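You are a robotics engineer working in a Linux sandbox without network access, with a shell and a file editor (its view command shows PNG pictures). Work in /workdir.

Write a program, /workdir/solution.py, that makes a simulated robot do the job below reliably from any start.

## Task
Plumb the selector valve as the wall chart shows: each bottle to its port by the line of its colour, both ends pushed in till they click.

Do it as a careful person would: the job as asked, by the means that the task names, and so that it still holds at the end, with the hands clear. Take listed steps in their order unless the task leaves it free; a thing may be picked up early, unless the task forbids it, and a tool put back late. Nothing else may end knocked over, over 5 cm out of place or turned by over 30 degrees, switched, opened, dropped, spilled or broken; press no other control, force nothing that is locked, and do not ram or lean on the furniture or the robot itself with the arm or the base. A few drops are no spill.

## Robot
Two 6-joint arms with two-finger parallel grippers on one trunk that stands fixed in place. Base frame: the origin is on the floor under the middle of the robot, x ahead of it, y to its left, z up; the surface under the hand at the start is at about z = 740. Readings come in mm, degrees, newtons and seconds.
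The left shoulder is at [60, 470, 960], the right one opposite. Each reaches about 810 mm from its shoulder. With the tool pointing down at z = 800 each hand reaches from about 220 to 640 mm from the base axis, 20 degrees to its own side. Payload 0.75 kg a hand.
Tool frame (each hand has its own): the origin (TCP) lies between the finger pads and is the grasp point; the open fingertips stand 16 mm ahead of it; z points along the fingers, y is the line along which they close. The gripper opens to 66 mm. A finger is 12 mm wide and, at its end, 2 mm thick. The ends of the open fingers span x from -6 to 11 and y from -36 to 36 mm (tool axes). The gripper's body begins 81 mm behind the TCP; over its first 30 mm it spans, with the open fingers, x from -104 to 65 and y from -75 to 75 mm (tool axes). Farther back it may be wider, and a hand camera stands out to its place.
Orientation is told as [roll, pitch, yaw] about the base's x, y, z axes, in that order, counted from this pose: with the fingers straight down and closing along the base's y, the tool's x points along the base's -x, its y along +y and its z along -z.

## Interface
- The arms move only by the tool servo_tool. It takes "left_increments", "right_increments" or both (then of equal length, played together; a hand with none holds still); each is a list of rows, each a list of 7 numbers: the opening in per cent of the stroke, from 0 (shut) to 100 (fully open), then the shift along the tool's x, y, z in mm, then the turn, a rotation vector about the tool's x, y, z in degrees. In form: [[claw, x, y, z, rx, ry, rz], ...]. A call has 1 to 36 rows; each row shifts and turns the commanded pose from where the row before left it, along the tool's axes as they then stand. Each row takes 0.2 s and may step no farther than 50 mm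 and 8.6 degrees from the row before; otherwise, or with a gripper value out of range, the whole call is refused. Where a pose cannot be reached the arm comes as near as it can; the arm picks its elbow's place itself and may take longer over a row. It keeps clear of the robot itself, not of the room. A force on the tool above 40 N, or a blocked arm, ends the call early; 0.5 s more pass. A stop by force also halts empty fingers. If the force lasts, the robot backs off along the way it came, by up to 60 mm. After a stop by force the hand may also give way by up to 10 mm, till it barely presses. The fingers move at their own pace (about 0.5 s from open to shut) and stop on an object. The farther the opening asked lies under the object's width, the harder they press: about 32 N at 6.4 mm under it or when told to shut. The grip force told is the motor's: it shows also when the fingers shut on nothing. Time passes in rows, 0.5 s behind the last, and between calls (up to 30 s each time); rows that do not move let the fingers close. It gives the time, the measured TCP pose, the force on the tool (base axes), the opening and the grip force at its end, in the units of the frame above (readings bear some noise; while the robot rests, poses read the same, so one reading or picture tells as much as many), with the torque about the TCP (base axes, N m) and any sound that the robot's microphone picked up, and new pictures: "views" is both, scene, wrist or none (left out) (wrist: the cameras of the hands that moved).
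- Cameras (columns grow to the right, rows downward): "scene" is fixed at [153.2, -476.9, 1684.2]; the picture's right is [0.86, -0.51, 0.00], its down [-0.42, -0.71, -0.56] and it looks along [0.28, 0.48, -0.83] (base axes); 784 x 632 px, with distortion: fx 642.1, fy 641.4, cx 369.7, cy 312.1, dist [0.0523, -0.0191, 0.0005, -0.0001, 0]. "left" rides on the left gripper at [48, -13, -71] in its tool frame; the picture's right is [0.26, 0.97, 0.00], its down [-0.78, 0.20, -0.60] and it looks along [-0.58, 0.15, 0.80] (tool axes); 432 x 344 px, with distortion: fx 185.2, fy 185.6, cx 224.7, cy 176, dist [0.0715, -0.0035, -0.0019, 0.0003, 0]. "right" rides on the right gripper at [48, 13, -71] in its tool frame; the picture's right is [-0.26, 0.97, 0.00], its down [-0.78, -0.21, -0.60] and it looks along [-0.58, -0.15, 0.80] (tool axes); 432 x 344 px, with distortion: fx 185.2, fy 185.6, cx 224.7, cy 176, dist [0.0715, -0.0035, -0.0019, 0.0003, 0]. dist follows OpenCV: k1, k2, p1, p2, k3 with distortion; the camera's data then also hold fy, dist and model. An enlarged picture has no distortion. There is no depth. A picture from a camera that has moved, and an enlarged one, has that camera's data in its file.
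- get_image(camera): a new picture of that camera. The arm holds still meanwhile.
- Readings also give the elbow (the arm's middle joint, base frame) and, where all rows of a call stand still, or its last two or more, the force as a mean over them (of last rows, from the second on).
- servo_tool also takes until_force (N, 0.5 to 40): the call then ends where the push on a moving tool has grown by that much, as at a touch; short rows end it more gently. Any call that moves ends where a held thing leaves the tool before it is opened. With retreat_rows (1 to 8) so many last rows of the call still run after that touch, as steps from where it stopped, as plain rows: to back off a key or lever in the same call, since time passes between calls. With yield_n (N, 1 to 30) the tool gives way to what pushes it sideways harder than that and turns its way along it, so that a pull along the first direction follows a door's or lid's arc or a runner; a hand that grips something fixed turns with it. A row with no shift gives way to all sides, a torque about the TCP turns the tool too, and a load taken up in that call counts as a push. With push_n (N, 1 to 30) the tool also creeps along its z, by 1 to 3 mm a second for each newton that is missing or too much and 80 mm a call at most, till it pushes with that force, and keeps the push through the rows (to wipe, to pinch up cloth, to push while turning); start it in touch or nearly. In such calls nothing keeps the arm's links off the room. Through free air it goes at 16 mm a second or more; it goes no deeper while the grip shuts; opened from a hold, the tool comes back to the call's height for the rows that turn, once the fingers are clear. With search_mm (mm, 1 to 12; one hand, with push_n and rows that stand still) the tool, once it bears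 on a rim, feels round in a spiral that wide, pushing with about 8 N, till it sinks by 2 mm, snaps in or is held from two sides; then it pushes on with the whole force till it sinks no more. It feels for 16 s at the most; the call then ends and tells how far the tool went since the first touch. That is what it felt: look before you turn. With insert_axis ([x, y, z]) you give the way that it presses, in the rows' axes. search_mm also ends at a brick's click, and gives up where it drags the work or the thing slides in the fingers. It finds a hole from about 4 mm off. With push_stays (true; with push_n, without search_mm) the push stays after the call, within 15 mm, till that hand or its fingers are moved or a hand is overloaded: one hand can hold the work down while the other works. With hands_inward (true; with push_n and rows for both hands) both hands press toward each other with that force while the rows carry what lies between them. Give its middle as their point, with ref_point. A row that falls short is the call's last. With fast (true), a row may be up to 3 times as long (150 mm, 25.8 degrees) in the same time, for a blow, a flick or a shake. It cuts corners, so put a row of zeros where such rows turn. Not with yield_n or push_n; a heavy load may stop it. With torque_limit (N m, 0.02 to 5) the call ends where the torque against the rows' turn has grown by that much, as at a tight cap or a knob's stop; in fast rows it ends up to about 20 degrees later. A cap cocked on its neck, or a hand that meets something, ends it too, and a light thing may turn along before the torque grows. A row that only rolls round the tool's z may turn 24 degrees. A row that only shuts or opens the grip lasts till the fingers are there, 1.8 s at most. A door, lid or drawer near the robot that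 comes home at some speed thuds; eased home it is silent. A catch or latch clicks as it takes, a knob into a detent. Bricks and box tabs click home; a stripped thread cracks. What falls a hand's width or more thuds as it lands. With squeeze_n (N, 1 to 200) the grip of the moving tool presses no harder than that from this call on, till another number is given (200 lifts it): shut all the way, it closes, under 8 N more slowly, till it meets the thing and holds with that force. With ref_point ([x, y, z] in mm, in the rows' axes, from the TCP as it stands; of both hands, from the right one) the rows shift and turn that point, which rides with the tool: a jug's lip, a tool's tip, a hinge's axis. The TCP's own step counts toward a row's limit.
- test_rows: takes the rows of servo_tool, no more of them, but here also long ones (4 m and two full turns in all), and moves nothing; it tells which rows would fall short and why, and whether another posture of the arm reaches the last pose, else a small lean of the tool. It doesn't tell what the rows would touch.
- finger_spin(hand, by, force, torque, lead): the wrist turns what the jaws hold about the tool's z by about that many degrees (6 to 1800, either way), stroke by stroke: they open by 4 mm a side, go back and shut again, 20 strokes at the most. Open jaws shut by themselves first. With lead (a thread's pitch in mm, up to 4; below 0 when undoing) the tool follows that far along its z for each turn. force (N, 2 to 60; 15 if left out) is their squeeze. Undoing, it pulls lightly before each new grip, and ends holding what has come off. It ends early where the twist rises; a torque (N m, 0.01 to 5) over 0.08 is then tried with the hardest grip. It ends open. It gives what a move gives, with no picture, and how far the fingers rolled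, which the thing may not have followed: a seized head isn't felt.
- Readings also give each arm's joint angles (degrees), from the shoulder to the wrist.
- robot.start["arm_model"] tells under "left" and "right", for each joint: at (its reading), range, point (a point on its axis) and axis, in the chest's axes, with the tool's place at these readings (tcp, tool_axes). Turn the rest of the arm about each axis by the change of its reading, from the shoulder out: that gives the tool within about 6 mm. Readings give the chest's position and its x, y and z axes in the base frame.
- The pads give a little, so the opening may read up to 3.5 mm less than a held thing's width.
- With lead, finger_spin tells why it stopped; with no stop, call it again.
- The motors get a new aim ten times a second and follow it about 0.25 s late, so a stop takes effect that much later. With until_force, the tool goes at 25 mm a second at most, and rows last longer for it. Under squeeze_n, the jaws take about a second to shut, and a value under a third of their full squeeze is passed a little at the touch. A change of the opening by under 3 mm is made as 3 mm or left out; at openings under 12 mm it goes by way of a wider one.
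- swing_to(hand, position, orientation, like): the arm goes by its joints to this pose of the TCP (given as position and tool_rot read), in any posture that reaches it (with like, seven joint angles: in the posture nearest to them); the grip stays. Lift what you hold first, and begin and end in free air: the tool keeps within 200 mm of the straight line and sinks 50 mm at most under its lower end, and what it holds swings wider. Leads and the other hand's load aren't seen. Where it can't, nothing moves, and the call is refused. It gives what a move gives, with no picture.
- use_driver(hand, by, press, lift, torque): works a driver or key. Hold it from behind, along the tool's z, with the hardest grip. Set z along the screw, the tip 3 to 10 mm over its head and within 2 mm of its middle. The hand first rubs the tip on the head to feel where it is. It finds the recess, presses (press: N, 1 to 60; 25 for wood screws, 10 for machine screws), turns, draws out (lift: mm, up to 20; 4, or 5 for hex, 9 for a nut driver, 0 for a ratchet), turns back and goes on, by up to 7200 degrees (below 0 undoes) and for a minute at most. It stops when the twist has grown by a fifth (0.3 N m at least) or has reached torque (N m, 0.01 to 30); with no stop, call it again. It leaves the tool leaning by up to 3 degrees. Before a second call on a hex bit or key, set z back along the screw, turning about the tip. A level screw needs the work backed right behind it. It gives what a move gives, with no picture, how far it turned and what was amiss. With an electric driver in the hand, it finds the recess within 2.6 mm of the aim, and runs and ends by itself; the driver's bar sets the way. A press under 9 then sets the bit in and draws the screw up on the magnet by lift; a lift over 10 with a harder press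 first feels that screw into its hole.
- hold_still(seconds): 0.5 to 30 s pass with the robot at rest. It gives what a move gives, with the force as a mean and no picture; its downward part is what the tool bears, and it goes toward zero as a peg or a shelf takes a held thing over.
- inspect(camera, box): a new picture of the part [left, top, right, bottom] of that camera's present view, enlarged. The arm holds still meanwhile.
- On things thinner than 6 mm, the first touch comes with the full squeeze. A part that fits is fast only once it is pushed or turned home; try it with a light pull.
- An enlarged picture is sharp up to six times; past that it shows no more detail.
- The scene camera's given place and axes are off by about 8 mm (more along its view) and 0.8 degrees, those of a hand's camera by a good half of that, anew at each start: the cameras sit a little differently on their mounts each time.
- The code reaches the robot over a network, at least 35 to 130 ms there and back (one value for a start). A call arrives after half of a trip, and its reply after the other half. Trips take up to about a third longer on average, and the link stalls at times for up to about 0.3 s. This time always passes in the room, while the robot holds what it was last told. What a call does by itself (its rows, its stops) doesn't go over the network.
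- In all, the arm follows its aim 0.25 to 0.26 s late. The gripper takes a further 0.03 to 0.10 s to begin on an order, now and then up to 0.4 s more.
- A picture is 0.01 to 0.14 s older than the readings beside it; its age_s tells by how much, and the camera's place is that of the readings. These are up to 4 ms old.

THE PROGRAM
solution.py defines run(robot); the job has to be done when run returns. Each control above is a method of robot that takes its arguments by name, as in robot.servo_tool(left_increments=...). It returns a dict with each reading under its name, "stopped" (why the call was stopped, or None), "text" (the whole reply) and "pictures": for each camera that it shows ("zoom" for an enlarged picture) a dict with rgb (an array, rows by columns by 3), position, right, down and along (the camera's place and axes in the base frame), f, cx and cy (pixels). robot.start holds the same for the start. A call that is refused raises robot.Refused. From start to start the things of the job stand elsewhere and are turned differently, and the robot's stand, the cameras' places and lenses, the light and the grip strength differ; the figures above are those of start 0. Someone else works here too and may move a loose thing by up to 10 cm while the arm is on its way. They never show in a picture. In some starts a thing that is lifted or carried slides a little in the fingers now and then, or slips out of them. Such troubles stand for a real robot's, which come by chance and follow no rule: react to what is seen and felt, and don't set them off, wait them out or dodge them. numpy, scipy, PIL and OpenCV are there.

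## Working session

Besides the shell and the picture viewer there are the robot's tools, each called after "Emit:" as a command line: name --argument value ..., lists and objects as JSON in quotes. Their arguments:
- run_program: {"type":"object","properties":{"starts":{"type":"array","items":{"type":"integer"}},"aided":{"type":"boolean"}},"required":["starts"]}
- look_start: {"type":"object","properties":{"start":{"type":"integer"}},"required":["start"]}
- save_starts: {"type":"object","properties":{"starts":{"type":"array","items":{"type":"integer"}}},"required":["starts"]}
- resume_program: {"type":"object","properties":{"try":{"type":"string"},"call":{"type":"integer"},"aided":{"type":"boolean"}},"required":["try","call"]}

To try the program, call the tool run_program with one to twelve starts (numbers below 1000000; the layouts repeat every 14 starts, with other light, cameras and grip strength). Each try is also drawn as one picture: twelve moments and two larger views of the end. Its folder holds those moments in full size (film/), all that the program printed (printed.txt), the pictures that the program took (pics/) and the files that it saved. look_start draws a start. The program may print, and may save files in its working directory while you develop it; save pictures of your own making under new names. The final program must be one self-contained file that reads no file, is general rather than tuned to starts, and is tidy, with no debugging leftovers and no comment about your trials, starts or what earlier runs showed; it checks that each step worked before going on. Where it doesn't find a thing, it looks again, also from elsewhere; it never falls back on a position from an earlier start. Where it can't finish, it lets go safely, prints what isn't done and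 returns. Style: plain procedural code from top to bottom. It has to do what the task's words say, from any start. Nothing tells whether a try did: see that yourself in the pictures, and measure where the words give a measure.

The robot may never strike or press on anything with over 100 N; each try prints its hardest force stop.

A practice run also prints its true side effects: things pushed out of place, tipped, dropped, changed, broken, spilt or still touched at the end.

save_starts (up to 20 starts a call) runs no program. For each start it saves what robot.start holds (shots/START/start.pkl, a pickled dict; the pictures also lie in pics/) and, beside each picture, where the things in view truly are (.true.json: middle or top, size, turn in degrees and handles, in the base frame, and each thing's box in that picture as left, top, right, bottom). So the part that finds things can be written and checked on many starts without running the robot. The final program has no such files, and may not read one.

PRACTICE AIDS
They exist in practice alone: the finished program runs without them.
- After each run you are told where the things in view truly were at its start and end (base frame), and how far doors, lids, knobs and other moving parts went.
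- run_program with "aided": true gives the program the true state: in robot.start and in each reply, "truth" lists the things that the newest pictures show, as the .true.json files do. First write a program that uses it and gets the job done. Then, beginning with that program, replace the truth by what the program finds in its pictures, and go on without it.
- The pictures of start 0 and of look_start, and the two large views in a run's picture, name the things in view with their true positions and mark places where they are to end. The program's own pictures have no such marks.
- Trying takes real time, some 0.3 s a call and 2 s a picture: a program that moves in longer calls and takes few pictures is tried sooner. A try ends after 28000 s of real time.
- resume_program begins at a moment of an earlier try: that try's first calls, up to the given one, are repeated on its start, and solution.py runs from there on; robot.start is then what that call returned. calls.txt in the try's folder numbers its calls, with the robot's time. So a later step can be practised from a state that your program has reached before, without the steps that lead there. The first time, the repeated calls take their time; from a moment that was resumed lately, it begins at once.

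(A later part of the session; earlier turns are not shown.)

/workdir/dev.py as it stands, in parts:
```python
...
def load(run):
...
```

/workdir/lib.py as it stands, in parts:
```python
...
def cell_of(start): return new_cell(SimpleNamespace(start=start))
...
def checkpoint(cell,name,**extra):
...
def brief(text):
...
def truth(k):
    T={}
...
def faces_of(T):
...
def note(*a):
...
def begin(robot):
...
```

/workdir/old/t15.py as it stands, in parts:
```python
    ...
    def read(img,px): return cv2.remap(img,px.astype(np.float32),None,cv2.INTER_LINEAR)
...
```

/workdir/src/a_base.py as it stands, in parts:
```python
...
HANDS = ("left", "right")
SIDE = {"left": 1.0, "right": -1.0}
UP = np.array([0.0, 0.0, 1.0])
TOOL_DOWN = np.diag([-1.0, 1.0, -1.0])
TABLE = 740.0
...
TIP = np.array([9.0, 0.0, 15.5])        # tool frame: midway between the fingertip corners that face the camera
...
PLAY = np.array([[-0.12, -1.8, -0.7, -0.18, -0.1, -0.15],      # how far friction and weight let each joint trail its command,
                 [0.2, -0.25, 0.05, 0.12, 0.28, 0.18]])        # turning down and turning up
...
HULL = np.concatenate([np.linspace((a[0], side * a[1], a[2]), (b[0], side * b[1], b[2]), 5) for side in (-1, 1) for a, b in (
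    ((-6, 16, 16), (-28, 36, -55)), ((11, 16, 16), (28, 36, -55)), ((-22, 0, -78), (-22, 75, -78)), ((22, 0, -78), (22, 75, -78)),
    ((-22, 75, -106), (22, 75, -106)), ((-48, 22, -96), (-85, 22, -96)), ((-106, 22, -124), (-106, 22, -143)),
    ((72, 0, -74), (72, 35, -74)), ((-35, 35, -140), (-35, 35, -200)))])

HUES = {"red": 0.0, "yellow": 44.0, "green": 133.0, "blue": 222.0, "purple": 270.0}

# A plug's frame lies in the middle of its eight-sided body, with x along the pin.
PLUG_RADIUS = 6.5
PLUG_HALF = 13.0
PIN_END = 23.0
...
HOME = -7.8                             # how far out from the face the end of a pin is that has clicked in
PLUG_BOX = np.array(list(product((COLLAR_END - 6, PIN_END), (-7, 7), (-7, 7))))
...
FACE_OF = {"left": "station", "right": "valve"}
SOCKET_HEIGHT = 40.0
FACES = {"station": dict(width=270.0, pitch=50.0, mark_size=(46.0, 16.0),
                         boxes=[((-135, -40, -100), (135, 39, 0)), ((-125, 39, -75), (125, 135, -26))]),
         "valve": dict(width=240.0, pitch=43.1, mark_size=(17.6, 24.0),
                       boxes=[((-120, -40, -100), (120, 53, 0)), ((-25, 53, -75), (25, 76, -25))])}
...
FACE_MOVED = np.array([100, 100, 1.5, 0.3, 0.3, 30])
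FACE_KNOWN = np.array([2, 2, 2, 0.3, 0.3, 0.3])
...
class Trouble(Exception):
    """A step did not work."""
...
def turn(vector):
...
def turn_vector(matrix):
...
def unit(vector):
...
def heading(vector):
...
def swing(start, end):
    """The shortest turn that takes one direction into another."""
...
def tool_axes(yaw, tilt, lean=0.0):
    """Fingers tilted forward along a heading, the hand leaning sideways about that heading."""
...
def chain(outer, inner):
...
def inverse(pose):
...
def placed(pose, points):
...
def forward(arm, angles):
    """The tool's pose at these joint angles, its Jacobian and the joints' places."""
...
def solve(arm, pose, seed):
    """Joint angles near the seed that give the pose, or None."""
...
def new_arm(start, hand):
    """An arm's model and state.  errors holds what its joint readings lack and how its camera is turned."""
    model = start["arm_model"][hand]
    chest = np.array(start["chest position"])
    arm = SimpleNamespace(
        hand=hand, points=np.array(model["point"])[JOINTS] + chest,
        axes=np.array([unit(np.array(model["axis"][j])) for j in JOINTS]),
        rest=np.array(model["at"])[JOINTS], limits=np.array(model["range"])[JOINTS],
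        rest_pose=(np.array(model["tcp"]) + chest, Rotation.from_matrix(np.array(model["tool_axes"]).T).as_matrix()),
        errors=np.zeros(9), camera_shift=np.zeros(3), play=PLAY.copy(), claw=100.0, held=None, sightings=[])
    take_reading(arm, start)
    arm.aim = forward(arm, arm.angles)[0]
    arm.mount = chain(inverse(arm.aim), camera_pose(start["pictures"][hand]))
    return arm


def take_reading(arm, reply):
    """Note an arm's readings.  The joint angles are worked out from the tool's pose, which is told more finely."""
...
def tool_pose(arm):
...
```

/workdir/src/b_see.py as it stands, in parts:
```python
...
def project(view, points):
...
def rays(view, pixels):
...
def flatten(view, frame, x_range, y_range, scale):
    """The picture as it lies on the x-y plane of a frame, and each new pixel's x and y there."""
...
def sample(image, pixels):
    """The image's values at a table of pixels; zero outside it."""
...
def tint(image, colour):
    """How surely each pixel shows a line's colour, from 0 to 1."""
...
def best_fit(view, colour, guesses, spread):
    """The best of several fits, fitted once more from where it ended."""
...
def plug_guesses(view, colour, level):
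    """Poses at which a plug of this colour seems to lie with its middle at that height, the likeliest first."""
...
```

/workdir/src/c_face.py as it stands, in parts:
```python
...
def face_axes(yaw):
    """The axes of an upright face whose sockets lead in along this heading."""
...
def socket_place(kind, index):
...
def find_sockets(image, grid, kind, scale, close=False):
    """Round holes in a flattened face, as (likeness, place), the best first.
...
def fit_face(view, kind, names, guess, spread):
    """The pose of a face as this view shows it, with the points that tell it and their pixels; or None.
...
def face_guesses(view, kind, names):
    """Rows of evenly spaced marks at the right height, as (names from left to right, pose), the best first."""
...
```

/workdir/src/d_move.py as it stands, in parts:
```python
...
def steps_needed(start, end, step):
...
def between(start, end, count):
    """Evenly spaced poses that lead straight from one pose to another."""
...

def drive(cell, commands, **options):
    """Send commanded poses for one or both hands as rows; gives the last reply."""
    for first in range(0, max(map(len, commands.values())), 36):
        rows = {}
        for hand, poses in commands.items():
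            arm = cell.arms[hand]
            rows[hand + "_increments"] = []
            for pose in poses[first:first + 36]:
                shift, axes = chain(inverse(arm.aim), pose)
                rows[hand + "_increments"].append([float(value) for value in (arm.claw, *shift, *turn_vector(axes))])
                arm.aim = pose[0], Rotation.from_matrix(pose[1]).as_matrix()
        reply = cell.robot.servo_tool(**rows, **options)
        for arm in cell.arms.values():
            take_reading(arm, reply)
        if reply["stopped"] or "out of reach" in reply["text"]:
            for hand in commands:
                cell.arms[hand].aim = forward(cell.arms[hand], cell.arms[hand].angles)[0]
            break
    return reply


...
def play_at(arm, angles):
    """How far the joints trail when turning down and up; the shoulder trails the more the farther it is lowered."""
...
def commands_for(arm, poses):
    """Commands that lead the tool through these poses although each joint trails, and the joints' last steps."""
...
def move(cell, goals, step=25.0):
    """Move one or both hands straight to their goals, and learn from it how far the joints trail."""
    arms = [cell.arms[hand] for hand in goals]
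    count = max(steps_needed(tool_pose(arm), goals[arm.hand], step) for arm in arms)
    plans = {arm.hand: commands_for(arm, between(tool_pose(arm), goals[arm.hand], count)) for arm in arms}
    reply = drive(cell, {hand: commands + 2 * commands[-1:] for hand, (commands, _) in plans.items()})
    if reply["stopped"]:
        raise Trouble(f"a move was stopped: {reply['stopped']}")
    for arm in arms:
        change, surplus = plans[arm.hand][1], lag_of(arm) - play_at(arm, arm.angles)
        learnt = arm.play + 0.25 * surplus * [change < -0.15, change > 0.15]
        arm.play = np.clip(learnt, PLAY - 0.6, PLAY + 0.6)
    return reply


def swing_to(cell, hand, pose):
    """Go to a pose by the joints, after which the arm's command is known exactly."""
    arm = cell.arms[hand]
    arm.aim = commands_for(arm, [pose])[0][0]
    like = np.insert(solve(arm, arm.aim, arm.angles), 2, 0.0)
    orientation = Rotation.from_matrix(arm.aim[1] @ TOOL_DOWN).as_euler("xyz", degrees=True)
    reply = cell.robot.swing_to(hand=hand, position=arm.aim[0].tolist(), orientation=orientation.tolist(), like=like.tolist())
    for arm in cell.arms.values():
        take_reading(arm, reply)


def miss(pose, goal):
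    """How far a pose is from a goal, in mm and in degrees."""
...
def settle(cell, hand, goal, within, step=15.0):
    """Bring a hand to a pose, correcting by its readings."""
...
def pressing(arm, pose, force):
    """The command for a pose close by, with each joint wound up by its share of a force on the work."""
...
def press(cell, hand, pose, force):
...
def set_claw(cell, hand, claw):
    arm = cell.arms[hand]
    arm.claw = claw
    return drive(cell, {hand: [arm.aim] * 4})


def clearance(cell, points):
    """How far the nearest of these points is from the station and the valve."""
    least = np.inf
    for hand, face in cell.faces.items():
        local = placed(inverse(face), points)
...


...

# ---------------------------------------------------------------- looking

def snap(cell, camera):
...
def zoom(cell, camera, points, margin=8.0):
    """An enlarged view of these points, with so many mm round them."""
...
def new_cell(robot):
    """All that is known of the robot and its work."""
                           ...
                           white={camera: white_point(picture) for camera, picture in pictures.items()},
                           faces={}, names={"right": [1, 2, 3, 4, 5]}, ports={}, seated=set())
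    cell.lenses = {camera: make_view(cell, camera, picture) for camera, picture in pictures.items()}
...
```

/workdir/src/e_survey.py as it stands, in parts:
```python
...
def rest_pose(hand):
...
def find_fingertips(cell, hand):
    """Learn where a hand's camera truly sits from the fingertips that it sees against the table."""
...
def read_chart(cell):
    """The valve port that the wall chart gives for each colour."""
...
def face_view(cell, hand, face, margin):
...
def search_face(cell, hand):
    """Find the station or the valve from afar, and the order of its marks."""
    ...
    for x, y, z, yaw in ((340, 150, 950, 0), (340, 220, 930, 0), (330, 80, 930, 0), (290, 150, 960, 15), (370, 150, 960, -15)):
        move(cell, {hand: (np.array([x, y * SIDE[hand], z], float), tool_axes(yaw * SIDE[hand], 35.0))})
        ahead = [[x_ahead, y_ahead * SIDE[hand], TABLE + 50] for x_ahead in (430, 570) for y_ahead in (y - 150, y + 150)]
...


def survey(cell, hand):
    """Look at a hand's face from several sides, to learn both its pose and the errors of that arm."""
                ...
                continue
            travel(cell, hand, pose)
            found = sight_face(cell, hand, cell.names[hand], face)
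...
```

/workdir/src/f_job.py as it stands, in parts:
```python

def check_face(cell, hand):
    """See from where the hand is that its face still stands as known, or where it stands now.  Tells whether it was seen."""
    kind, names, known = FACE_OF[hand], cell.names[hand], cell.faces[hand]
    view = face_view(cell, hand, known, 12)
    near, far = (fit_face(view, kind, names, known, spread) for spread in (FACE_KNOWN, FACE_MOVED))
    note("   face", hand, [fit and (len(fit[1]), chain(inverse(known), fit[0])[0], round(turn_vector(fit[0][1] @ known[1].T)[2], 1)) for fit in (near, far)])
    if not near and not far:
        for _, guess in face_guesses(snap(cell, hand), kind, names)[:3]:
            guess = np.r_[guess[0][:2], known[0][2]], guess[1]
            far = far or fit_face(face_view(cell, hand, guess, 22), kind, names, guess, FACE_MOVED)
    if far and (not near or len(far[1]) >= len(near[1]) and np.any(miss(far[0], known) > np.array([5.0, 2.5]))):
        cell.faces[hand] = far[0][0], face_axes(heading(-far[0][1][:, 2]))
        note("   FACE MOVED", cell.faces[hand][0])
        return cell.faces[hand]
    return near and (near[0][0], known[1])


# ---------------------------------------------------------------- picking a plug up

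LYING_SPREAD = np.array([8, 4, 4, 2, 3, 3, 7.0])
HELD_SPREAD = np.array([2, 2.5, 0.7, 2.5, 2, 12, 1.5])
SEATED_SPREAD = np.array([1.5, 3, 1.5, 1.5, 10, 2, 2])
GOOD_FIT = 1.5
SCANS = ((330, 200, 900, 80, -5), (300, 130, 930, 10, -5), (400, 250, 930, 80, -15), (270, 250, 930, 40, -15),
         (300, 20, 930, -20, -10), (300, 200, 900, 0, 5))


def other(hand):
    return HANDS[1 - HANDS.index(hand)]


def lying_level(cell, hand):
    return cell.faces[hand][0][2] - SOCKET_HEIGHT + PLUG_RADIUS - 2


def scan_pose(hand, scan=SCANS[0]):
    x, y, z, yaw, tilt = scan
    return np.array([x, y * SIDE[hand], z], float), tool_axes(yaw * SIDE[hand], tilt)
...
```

View /workdir/view/m.png

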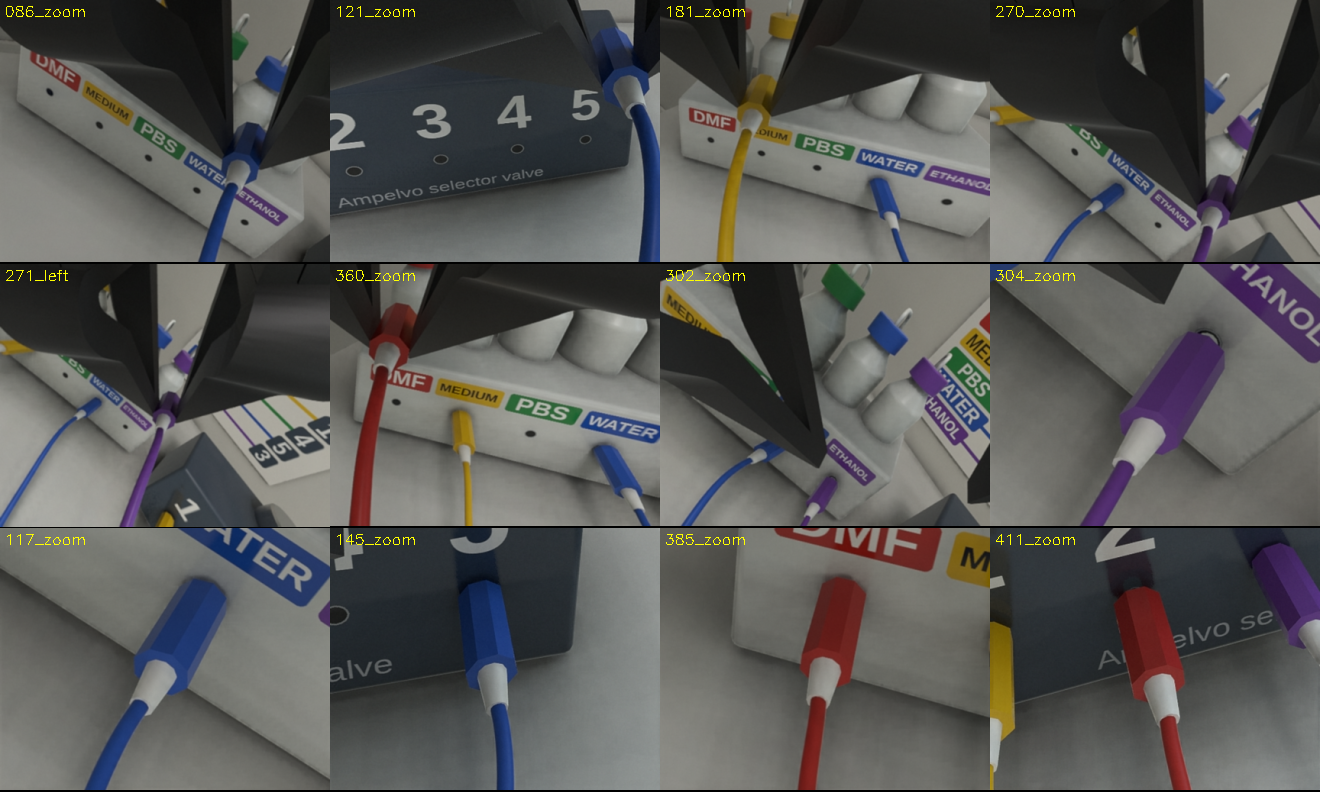

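```bash
cd /workdir && mkdir -p old/src4 && cp src/*.py old/src4/ && python3 - <<'E'
import re
p='src/d_move.py'; s=open(p).read()
s=s.replace('''def drive(cell, commands, **options):
    """Send commanded poses for one or both hands as rows; gives the last reply."""
''','''def call(cell, control, **arguments):
    """Use one of the robot's moving controls, and note what it reads and hears."""
    try:
        reply = getattr(cell.robot, control)(**arguments)
    except cell.robot.Refused as refusal:
        raise Trouble(f"a move was refused: {refusal}")
    for arm in cell.arms.values():
        take_reading(arm, reply)
    cell.heard += str(reply.get("heard") or "")
    if reply.get("heard"): note("   HEARD", reply["heard"])
    return reply


def drive(cell, commands, **options):
    """Send commanded poses for one or both hands as rows; gives why they were not all reached, or None."""
''')
s=s.replace('''        reply = cell.robot.servo_tool(**rows, **options)
        for arm in cell.arms.values():
            take_reading(arm, reply)
        if reply["stopped"] or "out of reach" in reply["text"]:
            for hand in commands:
                cell.arms[hand].aim = forward(cell.arms[hand], cell.arms[hand].angles)[0]
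            break
    return reply
''','''        reply = call(cell, "servo_tool", **rows, **options)
        if reply["stopped"] or "out of reach" in reply["text"]:
            note("   SHORT", brief(reply["text"]))
            for arm in (cell.arms[hand] for hand in commands):
                arm.aim = forward(arm, arm.angles + play_at(arm, arm.angles).mean(0))[0]
            return reply["stopped"] or "out of reach"
    return None
''')
s=s.replace('''    reply = drive(cell, {hand: commands + 2 * commands[-1:] for hand, (commands, _) in plans.items()})
    if reply["stopped"]:
        raise Trouble(f"a move was stopped: {reply['stopped']}")
''','''    hindrance = drive(cell, {hand: commands + 2 * commands[-1:] for hand, (commands, _) in plans.items()})
    if hindrance:
        raise Trouble(f"a move ended early: {hindrance}")
''')
s=s.replace('''        arm.play = np.clip(learnt, PLAY - 0.6, PLAY + 0.6)
    return reply
''','''        arm.play = np.clip(learnt, PLAY - 0.6, PLAY + 0.6)
''')
s=s.replace('''    arm.aim = commands_for(arm, [pose])[0][0]
    like = np.insert(solve(arm, arm.aim, arm.angles), 2, 0.0)
    orientation = Rotation.from_matrix(arm.aim[1] @ TOOL_DOWN).as_euler("xyz", degrees=True)
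    reply = cell.robot.swing_to(hand=hand, position=arm.aim[0].tolist(), orientation=orientation.tolist(), like=like.tolist())
    for arm in cell.arms.values():
        take_reading(arm, reply)
''','''    angles = usual_angles(arm, pose)
    angles = angles + play_at(arm, angles).mean(0)
    aim = forward(arm, angles)[0]
    orientation = Rotation.from_matrix(aim[1] @ TOOL_DOWN).as_euler("xyz", degrees=True)
    call(cell, "swing_to", hand=hand, position=aim[0].tolist(), orientation=orientation.tolist(), like=np.insert(angles, 2, 0.0).tolist())
    arm.aim = aim
''')
s=s.replace('''    arm.claw = claw
    return drive(cell, {hand: [arm.aim] * 4})
''','''    arm.claw = claw
    drive(cell, {hand: [arm.aim] * 4})
''')
a=s.index('def clearance('); b=s.index('# ---------------------------------------------------------------- looking')
s=s[:a]+'''def box_distance(points, low, high):
    """How far the nearest of these points is from a box; below zero inside it."""
    beyond = np.maximum(np.subtract(low, points), np.subtract(points, high))
    return (np.linalg.norm(np.maximum(beyond, 0), axis=1) + np.minimum(beyond.max(1), 0)).min()


def clearance(cell, points):
    """How far the nearest of these points is from the station and the valve."""
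    return min((box_distance(placed(inverse(face), points), *box) for hand, face in cell.faces.items()
                for box in FACES[FACE_OF[hand]]["boxes"]), default=np.inf)


def room(cell, pose):
    """How far a gripper is from the station, the valve and the robot's own stand."""
    return min(clearance(cell, placed(pose, HULL)), box_distance(placed(pose, BULK), *STAND))


def usual_angles(arm, pose):
    """What the joints read at a pose in the arm's usual posture, or None."""
    angles = solve(arm, pose, [45, 35, 80, 0, 60, 45 + SIDE[arm.hand] * heading(-pose[1][:, 0])])
    return None if angles is None else angles - arm.errors[:6]


def freedom(arm, pose):
    """How many degrees the joints keep from their limits and from awkward postures; below zero out of reach."""
    angles = usual_angles(arm, pose)
    if angles is None:
        return -90.0
    return min((angles - arm.limits[:, 0]).min(), (arm.limits[:, 1] - angles).min(), angles[2] - 15, 2 * (angles[4] - 10), angles[5] + 55)


def ease(cell, hand, pose):
    """The lesser of a pose's room in mm and its joints' freedom in degrees."""
    return min(room(cell, pose), freedom(cell.arms[hand], pose))


def route(cell, hand, goal, detour):
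    """The stops of a hand's way to a goal with this detour, or None where that way is not clear."""
    start = tool_pose(cell.arms[hand])
    needed = min(20.0, room(cell, start) - 3, room(cell, goal) - 3)
    stops = [(start[0] + detour, start[1]), (goal[0] + detour, goal[1]), goal] if any(detour) else [goal]
    poses = [pose for a, b in zip([start] + stops, stops) for pose in between(a, b, steps_needed(a, b, 20))]
    return stops if all(room(cell, pose) > needed and freedom(cell.arms[hand], pose) > 0 for pose in poses) else None


def travel(cell, goals, step=25.0):
    """Move one or both hands to their goals, round whatever is in the way."""
    for detour in ((0, 0, 0), (0, 0, 40), (-30, 0, 15), (30, 0, 30), (-60, 0, 30), (0, 0, 90), (-100, 0, 50)):
        routes = [route(cell, hand, goal, detour) for hand, goal in goals.items()]
        if all(routes):
            if any(detour): note("   detour", detour)
            for stops in zip(*routes):
                move(cell, dict(zip(goals, stops)), step)
            return
    raise Trouble(f"there is no clear way for the {' and '.join(goals)} hand")


'''+s[b:]
s=s.replace('''ports={}, seated=set())''','''ports={}, seated=set(), tried=set(), heard="")''')
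open(p,'w').write(s)

p='src/a_base.py'; s=open(p).read()
s=s.replace('''    ((72, 0, -74), (72, 35, -74)), ((-35, 35, -140), (-35, 35, -200)))])
''','''    ((72, 0, -74), (72, 35, -74)), ((-35, 35, -140), (-35, 35, -200)))])
BULK = HULL[HULL[:, 2] < -30]           # the same without the ends of the fingers
STAND = (-500, -700, 0), (190, 700, 840)        # a box round the robot's stand, with a margin
''')
s=s.replace("held=None, sightings=[])","held=None, sightings=[], clutter=np.zeros((0, 3)))")
open(p,'w').write(s)

p='src/e_survey.py'; s=open(p).read()
s=s.replace("travel(cell, hand, pose)","travel(cell, {hand: pose})")
s=s.replace("move(cell, {hand: (np.array([x, y * SIDE[hand], z], float), tool_axes(yaw * SIDE[hand], 35.0))})","travel(cell, {hand: (np.array([x, y * SIDE[hand], z], float), tool_axes(yaw * SIDE[hand], 35.0))})")
s+='''

def check_face(cell, hand):
    """A hand's face as it is seen from where the hand is, or None.  If it has been moved, its new pose is kept."""
    kind, names, known = FACE_OF[hand], cell.names[hand], cell.faces[hand]
    view = face_view(cell, hand, known, 12)
    near, far = (fit_face(view, kind, names, known, spread) for spread in (FACE_KNOWN, FACE_MOVED))
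    note("   face", hand, [fit and (len(fit[1]), chain(inverse(known), fit[0])[0], round(float(turn_vector(fit[0][1] @ known[1].T)[2]), 1)) for fit in (near, far)])
    if not near and not far:
        for _, guess in face_guesses(snap(cell, hand), kind, names)[:3]:
            guess = np.r_[guess[0][:2], known[0][2]], guess[1]
            far = far or fit_face(face_view(cell, hand, guess, 22), kind, names, guess, FACE_MOVED)
    if far and (not near or len(far[1]) >= len(near[1]) and np.any(miss(far[0], known) > np.array([5.0, 2.5]))):
        cell.faces[hand] = far[0][0], face_axes(heading(-far[0][1][:, 2]))
        note("   FACE MOVED", cell.faces[hand][0])
        return cell.faces[hand]
    return near and (near[0][0], known[1])


def view_face(cell, hand):
    """Take an empty hand to one place after another from which it sees its whole face; yields the face as seen."""
    cell.arms[hand].claw = 100.0
    seen = False
    for right, up, out, tilt in ((0, 125, 70, 25), (-50, 135, 80, 25), (50, 135, 80, 25), (0, 110, 130, 25)):
        face = cell.faces[hand]
        poses = [(placed(face, [right, up, out]), tool_axes(heading(-face[1][:, 2]), tilt, -lean * SIDE[hand])) for lean in (0, 12, 25)]
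        for pose in [pose for pose in poses if ease(cell, hand, pose) > 12][:1]:
            travel(cell, {hand: pose})
            face = check_face(cell, hand)
            if face:
                seen = True
                yield face
    if not seen:
        face = search_face(cell, hand)[0]
        cell.faces[hand] = face[0], face_axes(heading(-face[1][:, 2]))
        yield cell.faces[hand]
'''
open(p,'w').write(s)
E
rm src/f_job.py
cat > src/f_find.py <<'E'

# ---------------------------------------------------------------- finding plugs

LYING_SPREAD = np.array([8, 4, 4, 2, 3, 3, 7.0])
HELD_SPREAD = np.array([2, 2.5, 0.7, 2.5, 2, 12, 1.5])
STANDING_SPREAD = np.array([1.0, 3.5, 0.7, 0.7, 15, 2, 2])
GOOD_FIT = 1.5
FAIR_FIT = 1.3                          # enough where the fingers or a socket tell that the plug is there
SCANS = ((330, 200, 900, 80, -5), (300, 130, 930, 10, -5), (400, 250, 930, 80, -15), (270, 250, 930, 40, -15),
         (300, 20, 930, -20, -10), (300, 200, 900, 0, 5))


def other(hand):
    return HANDS[1 - HANDS.index(hand)]


def socket_index(cell, hand, colour):
    return cell.names[hand].index(colour if hand == "left" else cell.ports[colour])


def socket_of(cell, hand, colour, face=None):
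    """The frame of the socket for this hand's end of a line."""
    return chain(face or cell.faces[hand], (socket_place(FACE_OF[hand], socket_index(cell, hand, colour)), np.eye(3)))


def plug_at(socket, lean, place):
    """The pose of a plug that points square at a socket, with its pin's end at a place in the socket's frame."""
    return placed(socket, np.add(place, [0, 0, PIN_END])), turn([0, 0, heading(-socket[1][:, 2])]) @ turn([lean, 0, 0])


def lying_level(cell, hand):
    return cell.faces[hand][0][2] - SOCKET_HEIGHT + PLUG_RADIUS - 2


def scan_pose(hand, scan):
    x, y, z, yaw, tilt = scan
    return np.array([x, y * SIDE[hand], z], float), tool_axes(yaw * SIDE[hand], tilt)


def refit(cell, hand, colour, plug, spread):
    """Look closely at a plug whose pose is roughly known; gives its pose and how well that fits."""
    return best_fit(zoom(cell, hand, placed(plug, PLUG_BOX), 2 + 1.5 * spread[1]), colour, [plug, plug], spread)


def lying_guesses(cell, hand, view, colour):
    """Where plugs of a colour seem to lie on the open table, this hand's end first."""
    guesses = [guess for guess in plug_guesses(view, colour, lying_level(cell, hand))
               if clearance(cell, np.linspace(view.pose[0], guess[0], 30)) > 0]
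    return sorted(guesses[:3], key=lambda guess: -SIDE[hand] * guess[0][1])


def other_lines(view, colour, level):
    """Points of the table that lines of the other colours cover."""
    covered = np.max([tint(view.image, name) for name in HUES if name != colour], axis=0)[::2, ::2] > 0.6
    directions = rays(view, np.r_[[view.centre], 2 * np.argwhere(covered)[:, ::-1]])[1:]
    return view.pose[0] + directions * (level - view.pose[0][2]) / np.minimum(directions[:, 2:], -0.1)


def far_to_near(cell):
    """The colours in the order in which no line has to be carried over a loose one."""
    ahead = {colour: [] for colour in HUES}
    for hand in HANDS:
        missing = set(HUES)
        for scan in SCANS[:3]:
            if missing:
                travel(cell, {hand: scan_pose(hand, scan)})
                view = snap(cell, hand)
            for colour in sorted(missing):
                for place, _ in lying_guesses(cell, hand, view, colour)[:1]:
                    if SIDE[hand] * place[1] > 0:
                        ahead[colour].append(place[0])
                        missing.remove(colour)
        travel(cell, {hand: rest_pose(hand)})
    note("ahead", {c: np.round(a) for c, a in ahead.items()})
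    return sorted(HUES, key=lambda colour: -np.mean(ahead[colour] or [0.0]))


def find_lying(cell, hand, colour):
    """The pose of a loose plug on the table that is this hand's to take."""
    arm, partner = cell.arms[hand], cell.arms[other(hand)]
    both_loose = partner.held is None and (partner.hand, colour) not in cell.seated
    arm.claw = 100.0
    for pose in (scan_pose(hand, scan) for scan in SCANS):
        if ease(cell, hand, pose) < 15 or np.linalg.norm(pose[0] - tool_pose(partner)[0]) < 260:
            continue
        travel(cell, {hand: pose})
        view = snap(cell, hand)
        for guess in lying_guesses(cell, hand, view, colour):
            if both_loose and SIDE[hand] * guess[0][1] < -40 or np.linalg.norm(guess[0] - tool_pose(partner)[0]) < 60:
                continue
            plug, quality = refit(cell, hand, colour, guess, LYING_SPREAD * [2, 1.5, 1.5, 2, 1, 1, 2])
            note("   seen", hand, colour, plug[0], round(heading(plug[1][:, 0])), round(quality, 2), round(lying_level(cell, hand), 1))
            if quality > GOOD_FIT and abs(plug[0][2] - lying_level(cell, hand)) < 18:
                arm.clutter = other_lines(view, colour, plug[0][2])
                return plug
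    raise Trouble(f"the {hand} hand finds no loose {colour} plug")


def standing_plug(cell, hand, colour, socket):
    """The pose of a plug of this colour that is seen in a socket, and how far it stands out from home; or None."""
    plug, quality = refit(cell, hand, colour, plug_at(socket, 0.0, (0, 0, HOME + 2)), STANDING_SPREAD)
    pin = placed(chain(inverse(socket), plug), [PIN_END, 0, 0])
    note("   standing", hand, colour, pin - [0, 0, HOME], round(quality, 2))
    return (plug, pin[2] - HOME) if quality > FAIR_FIT and np.hypot(*pin[:2]) < 5 else None


def find_standing(cell, hand, colour):
    """The pose of a plug of this colour in any socket of a hand's face, or None."""
    for face in view_face(cell, hand):
        view = snap(cell, hand)
        colouring = tint(view.image, colour)
        for index in range(5):
            socket = chain(face, (socket_place(FACE_OF[hand], index), np.eye(3)))
            body = placed(socket, np.linspace((0, 0, 10), (0, 0, 30), 8))
            found = sample(colouring, project(view, [body])).mean() > 0.5 and standing_plug(cell, hand, colour, socket)
            if found:
                return found[0]
    return None


def check_seats(cell, hand, colours):
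    """Look which of these plugs stand home in their sockets, and keep account of them."""
    doubtful = set(colours)
    for face in view_face(cell, hand):
        for colour in sorted(doubtful):
            found = standing_plug(cell, hand, colour, socket_of(cell, hand, colour, face))
            if found and found[1] < 3.0:
                doubtful.remove(colour)
                cell.seated.add((hand, colour))
        if not doubtful:
            return
    cell.seated -= {(hand, colour) for colour in doubtful}
    print(f"not seen home in the {FACE_OF[hand]}:", ", ".join(sorted(doubtful)))
E
cat > src/g_grip.py <<'E'

# ---------------------------------------------------------------- taking and laying down

def plainest_first(tilts, leans, skews):
    return sorted(product(tilts, leans, skews), key=lambda style: 0.5 * style[0] + abs(style[1]) + 0.7 * min(abs(style[2]), 30))


# Ways to take a plug, as (tilt, lean, skew): those fit for pushing it in, and those that only serve to shift it.
WORKING_GRIPS = plainest_first((30, 38, 46), (0, -10, 10), (0, -10, 10))
SOCKET_GRIPS = plainest_first((30, 38), (0, -15, 15, -30, 30, -45, 45), (0,))
SHIFTING_GRIPS = plainest_first((5, 25, 45), (0, -12, 12, -24, 24, -32, 32), (0, -18, 18, 180))


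def grip_pose(plug, style, up=0.0):
    """Where the tool takes a level plug, or waits so many mm above that."""
    tilt, lean, skew = style
    yaw = heading(plug[1][:, 0]) + skew
    axes = tool_axes(yaw, tilt, lean)
    tip = [-6.0 - 0.4 * max(up - 12, 0), 0.0, up - 5.5 + 10 * abs(np.sin(np.radians(lean)))]
    return plug[0] + turn([0, 0, yaw]) @ tip - axes @ TIP, axes


def grip_ease(cell, hand, plug, style):
    return min(ease(cell, hand, grip_pose(plug, style, up)) for up in (0, 55))


def grip_style(cell, hand, plug, styles, least):
    """The plainest of these ways to take a plug that leaves the arm enough room, or None."""
    style = max(styles, key=lambda style: min(grip_ease(cell, hand, plug, style), 10.0))
    note("   style", style, round(grip_ease(cell, hand, plug, style), 1))
    return style if grip_ease(cell, hand, plug, style) > least else None


def gripping(arm):
    return arm.claw == 0 and 10.0 < arm.gap < 14.8


def take(cell, hand, colour, plug, style):
    """Come down on a plug, looking again at each stage, and shut the fingers on it."""
    arm = cell.arms[hand]
    arm.claw = 50.0
    travel(cell, {hand: grip_pose(plug, style, 55)})
    for up, claw, within in ((12, 50.0, 2.5), (0, 34.0, 1.3), (0, 34.0, 2.0)):
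        plug, quality = refit(cell, hand, colour, plug, LYING_SPREAD * (0.5 if arm.claw < 50 else 1.0))
        note("   plug", up, plug[0], turn_vector(turn([0, 0, -heading(plug[1][:, 0])]) @ plug[1]), round(quality, 2))
        if quality < FAIR_FIT:
            raise Trouble(f"the {colour} plug is not where it was")
        arm.claw = claw
        settle(cell, hand, grip_pose(plug, style, up), within)
    note("   miss", chain(inverse(grip_pose(plug, style)), tool_pose(arm))[0])
    place, axes = chain(inverse(tool_pose(arm)), plug)
    set_claw(cell, hand, 0.0)
    note("   gap", arm.gap, place)
    if not gripping(arm):
        raise Trouble(f"the {hand} hand did not get the {colour} plug")
    along, across = unit(axes[:, 0] * [1, 0, 1]), np.array([0.0, -np.sign(axes[0, 0]), 0.0])
    arm.held = place * [1, 0, 1], np.array([along, across, np.cross(along, across)]).T


def check_hold(cell, hand, colour):
    """See how the plug sits in the fingers now."""
    arm = cell.arms[hand]
    for spread in (HELD_SPREAD, 2 * HELD_SPREAD, 3 * HELD_SPREAD):
        if not gripping(arm):
            break
        plug, quality = refit(cell, hand, colour, chain(tool_pose(arm), arm.held), spread)
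        note("   held", hand, chain(inverse(tool_pose(arm)), plug)[0], turn_vector(chain(inverse(tool_pose(arm)), plug)[1]), round(quality, 2), arm.gap)
        if quality > (GOOD_FIT if spread is HELD_SPREAD else FAIR_FIT):
            arm.held = chain(inverse(tool_pose(arm)), plug)
            return
    raise Trouble(f"the {hand} hand has lost hold of the {colour} plug")


def draw_back(cell, hands, back, up):
    """Move the held plugs back along their line, so that it stays slack, and up."""
    goals = {}
    for hand in hands:
        arm = cell.arms[hand]
        position, axes = tool_pose(arm)
        goals[hand] = position + up * UP - back * (axes @ arm.held[1])[:, 0], axes
    move(cell, goals, 12 if up else 6)


def let_go(cell, hand):
    """Open the fingers a little and raise them off the plug."""
    arm = cell.arms[hand]
    arm.held = None
    set_claw(cell, hand, 34.0)
    position, axes = tool_pose(arm)
    move(cell, {hand: (position - 25 * axes[:, 2], axes)}, 10)
    move(cell, {hand: (position - 45 * axes[:, 2] + max(min(TABLE + 130 - position[2], 40), 0) * UP, axes)}, 15)


def parking_pose(cell, hand, colour):
    """The tool's pose for laying the held plug down close by, clear of the other lines and easy to take again."""
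    arm, partner = cell.arms[hand], cell.arms[other(hand)]
    position, axes = chain(tool_pose(arm), arm.held)
    axes = swing(axes[:, 0], axes[:, 0] * [1, 1, 0]) @ axes
    far_end = tool_pose(partner)[0] if partner.held else socket_of(cell, partner.hand, colour)[0]
    anchored = partner.held or (partner.hand, colour) in cell.seated
    outermost = SIDE[hand] * cell.faces[hand][0][1] + FACES[FACE_OF[hand]]["width"] / 2 + 10
    options = []
    for x, y, yaw in product(range(-150, 151, 25), range(-150, 151, 25), range(-90, 91, 30)):
        place = np.array([position[0] + x, position[1] + y, lying_level(cell, hand)])
        taut = np.linalg.norm(place - far_end) > max(400.0, np.linalg.norm(position - far_end))
        if SIDE[hand] * place[1] < outermost and not (anchored and taut):
            crowded = (np.linalg.norm(arm.clutter - place, axis=1) < 25).any()
            options.append((np.linalg.norm([x, y, 1.5 * yaw]) + 70 * crowded, place, turn([0, 0, yaw]) @ axes))
    best, most = None, 0.0
    for _, place, axes in sorted(options, key=lambda option: option[0]):
        pose = chain((place + 8 * UP, axes), inverse(arm.held))
        merit = min(room(cell, grip_pose((place, axes), WORKING_GRIPS[0])), clearance(cell, [place]) - 25)
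        if merit > most:
            merit = min(merit, grip_ease(cell, hand, (place, axes), WORKING_GRIPS[0]), 10 + ease(cell, hand, pose))
        if merit > most and ease(cell, hand, pose) > 3:
            best, most = pose, merit
        if most > 22:
            break
    if best is None:
        raise Trouble(f"the {hand} hand has nowhere to lay the {colour} plug")
    note("   park", chain(best, arm.held)[0], round(heading(chain(best, arm.held)[1][:, 0])), round(most))
    return best


def lay_down(cell, hand, colour):
    position, axes = parking_pose(cell, hand, colour)
    travel(cell, {hand: (position + 25 * UP, axes)}, 15)
    move(cell, {hand: (position, axes)}, 10)
    let_go(cell, hand)


def pick_up(cell, hand, colour):
    """Get a working grip on this hand's end of a line; a plug that lies awkwardly is shifted first."""
    plug = (hand, colour) in cell.tried and find_standing(cell, hand, colour)
    if plug:
        style = grip_style(cell, hand, plug, SOCKET_GRIPS, 2)
        if not style:
            raise Trouble(f"the {hand} hand has no room to take the {colour} plug out again")
        take(cell, hand, colour, plug, style)
        draw_back(cell, [hand], 30, 0)
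        return
    partner = cell.arms[other(hand)]
    for _ in range(4):
        plug = find_lying(cell, hand, colour)
        if partner.held and np.linalg.norm(plug[0] - tool_pose(partner)[0]) < 280:
            raise Trouble(f"the {colour} plugs lie too close together for both hands")
        style = grip_style(cell, hand, plug, WORKING_GRIPS, 5)
        if style:
            take(cell, hand, colour, plug, style)
            return
        style = grip_style(cell, hand, plug, SHIFTING_GRIPS, 2)
        if not style:
            break
        take(cell, hand, colour, plug, style)
        draw_back(cell, [hand], 5, 25)
        lay_down(cell, hand, colour)
    raise Trouble(f"the {hand} hand has no room to take the {colour} plug")


def drag_line(cell, hand):
    """Pull a line some way over the table by its held end, which draws the loose end out of its corner."""
    position, axes = tool_pose(cell.arms[hand])
    for share in (1.0, 0.7, 0.4):
        goal = position + share * np.array([400 - position[0], 90 * SIDE[hand], 0]) + (TABLE + 70 - position[2]) * UP, axes
        if ease(cell, hand, goal) > 10:
            draw_back(cell, [hand], 0, 20)
            travel(cell, {hand: goal}, 12)
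            return
E
cat > src/h_plug.py <<'E'

# ---------------------------------------------------------------- pushing a plug in

LOOKOUTS = ((0.4, 100, 50), (0.9, 115, 80), (0.0, 115, 65))     # share of the way to the face's middle, up, out


def socket_pose(arm, socket, lean, place):
    return chain(plug_at(socket, lean, place), inverse(arm.held))


def pin_place(arm, socket):
    return placed(chain(inverse(socket), chain(tool_pose(arm), arm.held)), [PIN_END, 0, 0])


def easiest_lean(cell, hand, socket, places):
    """How far the hand leans sideways to hold its plug at these places with the most ease."""
    arm = cell.arms[hand]

    def leeway(lean):
        poses = [socket_pose(arm, socket, lean, place) for place in places]
        return min(min(freedom(arm, pose), 5 + clearance(cell, placed(pose, BULK))) for pose in poses)

    lean = max((-SIDE[hand] * lean for lean in range(-10, 46, 5)), key=lambda lean: min(leeway(lean), 20.0) - 0.3 * abs(lean))
    note("   lean", lean, round(leeway(lean)))
    if leeway(lean) < 2:
        raise Trouble(f"the {hand} hand has no room at its socket")
    return lean


def lookout_pose(cell, hand, colour, lookout):
    """A pose over a socket from which the hand sees the face past the plug that it holds."""
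    socket = socket_of(cell, hand, colour)
    place = np.array(lookout) * [placed(inverse(socket), cell.faces[hand][0])[0], 1, 1]
    return socket_pose(cell.arms[hand], socket, easiest_lean(cell, hand, socket, [place]), place)


def carry(cell, hand, colour):
    """Bring a hand's plug over its socket; the other hand keeps its end out of the way with the line slack."""
    goals = {hand: lookout_pose(cell, hand, colour, LOOKOUTS[0])}
    partner = cell.arms[other(hand)]
    if partner.held:
        work = placed(socket_of(cell, hand, colour), [0, 50, 40])
        socket = socket_of(cell, partner.hand, colour)
        poses = [socket_pose(partner, socket, 0.0, (right, 70, out)) for right in range(-260, 261, 20) for out in (80, 130)]
        goals[partner.hand] = min((pose for pose in poses if SIDE[hand] * (work - pose[0])[1] > 0), key=lambda pose: (
            abs(np.linalg.norm(pose[0] - work) - 340) + 10 * max(20 - ease(cell, partner.hand, pose), 0)))
    travel(cell, goals, 15)


def sight_socket(cell, hand, colour):
    """The frame of the socket for the held plug, as it is seen now."""
    for lookout in LOOKOUTS:
        pose = lookout_pose(cell, hand, colour, lookout)
        if miss(tool_pose(cell.arms[hand]), pose)[0] > 15:
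            travel(cell, {hand: pose}, 15)
        face = check_face(cell, hand)
        if face:
            return socket_of(cell, hand, colour, face)
    raise Trouble(f"the {FACE_OF[hand]} is not to be seen where it stood")


def aiming_place(arm, lean):
    """Where the pin waits in front of a socket so that the camera sees the hole over the plug."""
    out = 16.0
    sight = placed(inverse(arm.held), arm.mount[0] + arm.camera_shift) - [PLUG_HALF, 0, PLUG_RADIUS]
    slope = (out + PIN_END - PLUG_HALF) * sight / sight[0]
    _, left, up = turn([lean, 0, 0]) @ [0.0, -0.5 * slope[1], min(0.0, -7.0 - PLUG_RADIUS - slope[2])]
    return -left, up, out


def aim_at_hole(cell, hand, socket):
    """The socket's frame, shifted across the line of sight to where its hole is seen; or None."""
    view = zoom(cell, hand, [socket[0]], 15)
    holes = find_sockets(*flatten(view, socket, (-12, 12), (-12, 12), 4.0), FACE_OF[hand], 4.0, close=True)
    note("   hole", [(round(float(q), 2), p) for q, p in holes])
    if not holes:
        return None
    shift = socket[1][:, :2] @ holes[0][1]
    sight = unit(socket[0] + shift - view.pose[0])
    return socket[0] + shift - sight * (shift @ sight), socket[1]


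def push_home(cell, hand, socket, lean):
    """Feel the pin into the hole and push it home; tells whether it clicked.

    The last push is short and brisk, since a slow one of the same force would slide the box over the table.
    """
    arm, inward = cell.arms[hand], -socket[1][:, 2]
    cell.heard = ""
    pin = pin_place(arm, socket)
    for force in (0.0, 2.0, 3.5, 5.0, 6.5, 8.0, 9.0):
        hindrance = press(cell, hand, socket_pose(arm, socket, lean, (0, 0, pin[2] - 1.5)), force * inward)
        pin = pin_place(arm, socket)
        note("   push", force, pin, arm.force @ socket[1])
        if hindrance or pin[2] < -1.5:
            break
    for stroke in (9.0, 12.0, 16.0):
        if hindrance or "snap" in cell.heard or not HOME - 2 < pin[2] < 0 or np.hypot(*pin[:2]) > 4:
            break
        push = pressing(arm, socket_pose(arm, socket, lean, pin - [0, 0, stroke]), 12.0 * inward)
        rest = pressing(arm, socket_pose(arm, socket, lean, pin - [0, 0, 5]), np.zeros(3))
        hindrance = drive(cell, {hand: [push, rest, rest]}, fast=True)
        pin = pin_place(arm, socket)
        note("   jab", stroke, pin, arm.force @ socket[1])
    press(cell, hand, socket_pose(arm, socket, lean, pin), np.zeros(3))
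    return "snap" in cell.heard and "pop" not in cell.heard


def plug_in(cell, hand, colour):
    """Push the held plug into its socket till it clicks, let go and see that it stays."""
    arm = cell.arms[hand]
    for attempt in range(4):
        socket = sight_socket(cell, hand, colour)
        check_hold(cell, hand, colour)
        if not -14 < placed(inverse(arm.held), TIP)[0] < 2:
            raise Trouble(f"the {colour} plug has slid too far in the {hand} hand")
        lean = easiest_lean(cell, hand, socket, [(0, 0, HOME), (0, 30, 24)])
        travel(cell, {hand: socket_pose(arm, socket, lean, (0, 30, 24))}, 15)
        move(cell, {hand: socket_pose(arm, socket, lean, aiming_place(arm, lean))}, 8)
        check_hold(cell, hand, colour)
        hole = aim_at_hole(cell, hand, socket)
        if hole or attempt > 0:
            socket = hole or socket
            for out in (8, 3):
                move(cell, {hand: socket_pose(arm, socket, lean, (0, 0, out))}, 4)
            cell.tried.add((hand, colour))
            if push_home(cell, hand, socket, lean):
                let_go(cell, hand)
                check_seats(cell, hand, [colour])
                return
            move(cell, {hand: socket_pose(arm, socket, lean, (*pin_place(arm, socket)[:2], 16))}, 6)
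    raise Trouble(f"the {colour} plug does not click into the {FACE_OF[hand]}")
E
cat > src/i_job.py <<'E'

# ---------------------------------------------------------------- the job

def worked(step, *arguments):
    """Carry out a step and tell whether it worked."""
    try:
        step(*arguments)
    except Trouble as trouble:
        print(trouble)
        note("TROUBLE", step.__name__, trouble)
        return False
    return True


def withdraw(cell, hand, colour):
    """Lay down what a hand holds, and take it to its place of rest."""
    arm = cell.arms[hand]
    if arm.held and gripping(arm):
        worked(lay_down, cell, hand, colour)
    if arm.claw < 100:
        worked(let_go, cell, hand)
    arm.claw = 100.0
    worked(travel, cell, {hand: rest_pose(hand)})
    worked(swing_to, cell, hand, rest_pose(hand))


def open_ends(cell, colour):
    return [hand for hand in HANDS if (hand, colour) not in cell.seated]


def holders(cell):
    return [hand for hand in HANDS if cell.arms[hand].held]


def take_line(cell, colour):
    """Take up the open ends of a line, both at once if that can be done."""
    dragged = False
    for hand in 3 * open_ends(cell, colour):
        if hand in holders(cell):
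            continue
        note(colour, "pick", hand)
        if not worked(pick_up, cell, hand, colour):
            withdraw(cell, hand, colour)
            if holders(cell) and not dragged:
                dragged = worked(drag_line, cell, other(hand))
    if holders(cell):
        draw_back(cell, holders(cell), 25, 60)
    for hand in holders(cell):
        if not worked(check_hold, cell, hand, colour):
            withdraw(cell, hand, colour)


def plumb(cell, colour):
    """Plug in the open ends of a line.  An end that is lost or will not go in is taken up anew."""
    for _ in range(4):
        if not open_ends(cell, colour):
            return
        worked(take_line, cell, colour)
        if not holders(cell):
            return
        for hand in holders(cell):
            note(colour, "insert", hand)
            if worked(carry, cell, hand, colour):
                worked(plug_in, cell, hand, colour)
            withdraw(cell, hand, colour)


def prepare(cell):
    """Read the chart, and find the station and the valve."""
    for hand in HANDS:
        swing_to(cell, hand, rest_pose(hand))
    cell.ports = read_chart(cell)
    note(cell.ports)
    for hand in HANDS:
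        find_fingertips(cell, hand)
        survey(cell, hand)
        note(hand, len(cell.arms[hand].sightings), cell.arms[hand].errors, cell.faces[hand][0], heading(-cell.faces[hand][1][:, 2]))
        travel(cell, {hand: rest_pose(hand)})


def plumb_all(cell):
    prepare(cell)
    order = far_to_near(cell)
    checkpoint(cell, "ready", order=order)
    for _ in range(3):
        for colour in order:
            plumb(cell, colour)
            checkpoint(cell, colour, order=order)
        for hand in HANDS:
            worked(check_seats, cell, hand, [colour for colour in order if (hand, colour) in cell.tried])
            withdraw(cell, hand, None)
        if len(cell.seated) == 2 * len(HUES):
            return


def run(robot):
    robot = begin(robot)
    cell = new_cell(robot)
    if not worked(plumb_all, cell):
        for hand in HANDS:
            withdraw(cell, hand, None)
    missing = [f"{colour} at the {FACE_OF[hand]}" for colour in HUES for hand in open_ends(cell, colour)]
    print("not done: " + ", ".join(missing) if missing else "all five lines are plugged in at both ends")
    note("END", missing)
E
cat > u1.py <<'E'
from lib import *
import pickle
d,st,extra,n=pickle.load(open('runs/022_start0/ck_ready_42.pkl','rb'))
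for k in range(14):
    T=truth(k); F=faces_of(T)
    cell=cell_of(st); cell.faces={h:F[FACE_OF[h]] for h in HANDS if FACE_OF[h] in F}
    out=[]; t0=time.time()
    for t in T:
        if 'conn' in t['name']:
            h='left' if t['centre'][1]>0 else 'right'; yaw=(t['yaw']+90)%180-90+90*SIDE[h]
            plug=(np.array(t['centre'],float),turn([0,0,yaw]))
            s=grip_style(cell,h,plug,WORKING_GRIPS,5)
            if s!=(30,0,0): out.append((h[0],t['name'][:3],int(plug[0][0]),s or ('shift',grip_style(cell,h,plug,SHIFTING_GRIPS,2))))
    print(k,list(F),out,round(time.time()-t0,1))
E
python3 u1.py
```

```text
0 ['station', 'valve'] [('l', 'gre', 227, ('shift', (5, 24, 0))), ('l', 'red', 261, (30, 10, 10))] 1.0
1 ['station'] [('l', 'gre', 222, ('shift', (5, 24, 0))), ('r', 'gre', 225, ('shift', (5, -24, 0))), ('l', 'red', 273, (30, 10, 10)), ('r', 'red', 266, (30, -10, 0)), ('l', 'blu', 446, (30, -10, 0))] 1.3
2 ['station'] [('l', 'gre', 230, ('shift', (5, 24, 0))), ('r', 'gre', 202, ('shift', (5, -32, 0))), ('l', 'red', 267, (30, 10, 10)), ('r', 'yel', 461, (30, 10, 10))] 1.7
3 ['valve'] [('l', 'gre', 225, ('shift', (5, 24, 0))), ('r', 'gre', 200, ('shift', (25, -32, 0))), ('l', 'red', 264, (30, 10, 10)), ('r', 'red', 249, (30, -10, -10)), ('r', 'blu', 399, (30, 10, 0))] 1.5
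4 ['valve', 'station'] [('l', 'gre', 195, ('shift', (25, 32, 18))), ('l', 'red', 279, (30, 0, 10)), ('r', 'red', 252, (30, -10, -10)), ('r', 'pur', 264, (30, -10, 0)), ('l', 'blu', 460, (30, 0, -10)), ('r', 'blu', 418, (38, 10, 10))] 1.0
5 ['valve'] [('l', 'gre', 269, (30, 10, 0)), ('l', 'red', 261, (30, 10, 0))] 0.7
6 ['station'] [('l', 'gre', 258, (30, 10, 10)), ('r', 'gre', 258, (30, -10, 0)), ('l', 'blu', 459, (30, -10, 0))] 0.9
7 ['station'] [('l', 'gre', 232, ('shift', (5, 24, 0))), ('r', 'gre', 235, (38, -10, -10)), ('l', 'red', 282, (30, 0, 10)), ('l', 'blu', 392, (30, 0, -10))] 1.1
8 ['valve'] [('l', 'gre', 233, ('shift', (5, 24, 0))), ('r', 'gre', 238, (30, -10, -10)), ('l', 'red', 256, (30, 10, 10)), ('r', 'blu', 444, ('shift', (5, 12, 0)))] 2.1
9 ['station'] [('l', 'gre', 200, ('shift', (5, 32, 0))), ('r', 'gre', 242, (38, -10, -10)), ('l', 'red', 265, (30, 10, 10))] 1.0
10 ['valve'] [('l', 'gre', 220, ('shift', (5, 24, 0))), ('r', 'gre', 224, ('shift', (5, -24, 0))), ('l', 'red', 285, (30, 0, 10)), ('r', 'red', 263, (30, -10, 0)), ('r', 'blu', 388, (30, 10, 0))] 1.4
11 ['valve'] [('l', 'blu', 489, (30, -10, -10)), ('r', 'blu', 502, (30, 10, 10))] 1.0
12 ['valve'] [('l', 'gre', 249, (30, 10, 10)), ('r', 'blu', 432, ('shift', (5, 0, 0)))] 1.9
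13 ['station'] [('l', 'gre', 223, ('shift', (5, 24, 0))), ('r', 'gre', 248, (30, -10, -10)), ('l', 'red', 285, (30, 0, 10)), ('l', 'blu', 398, (30, -10, 0))] 1.0
```

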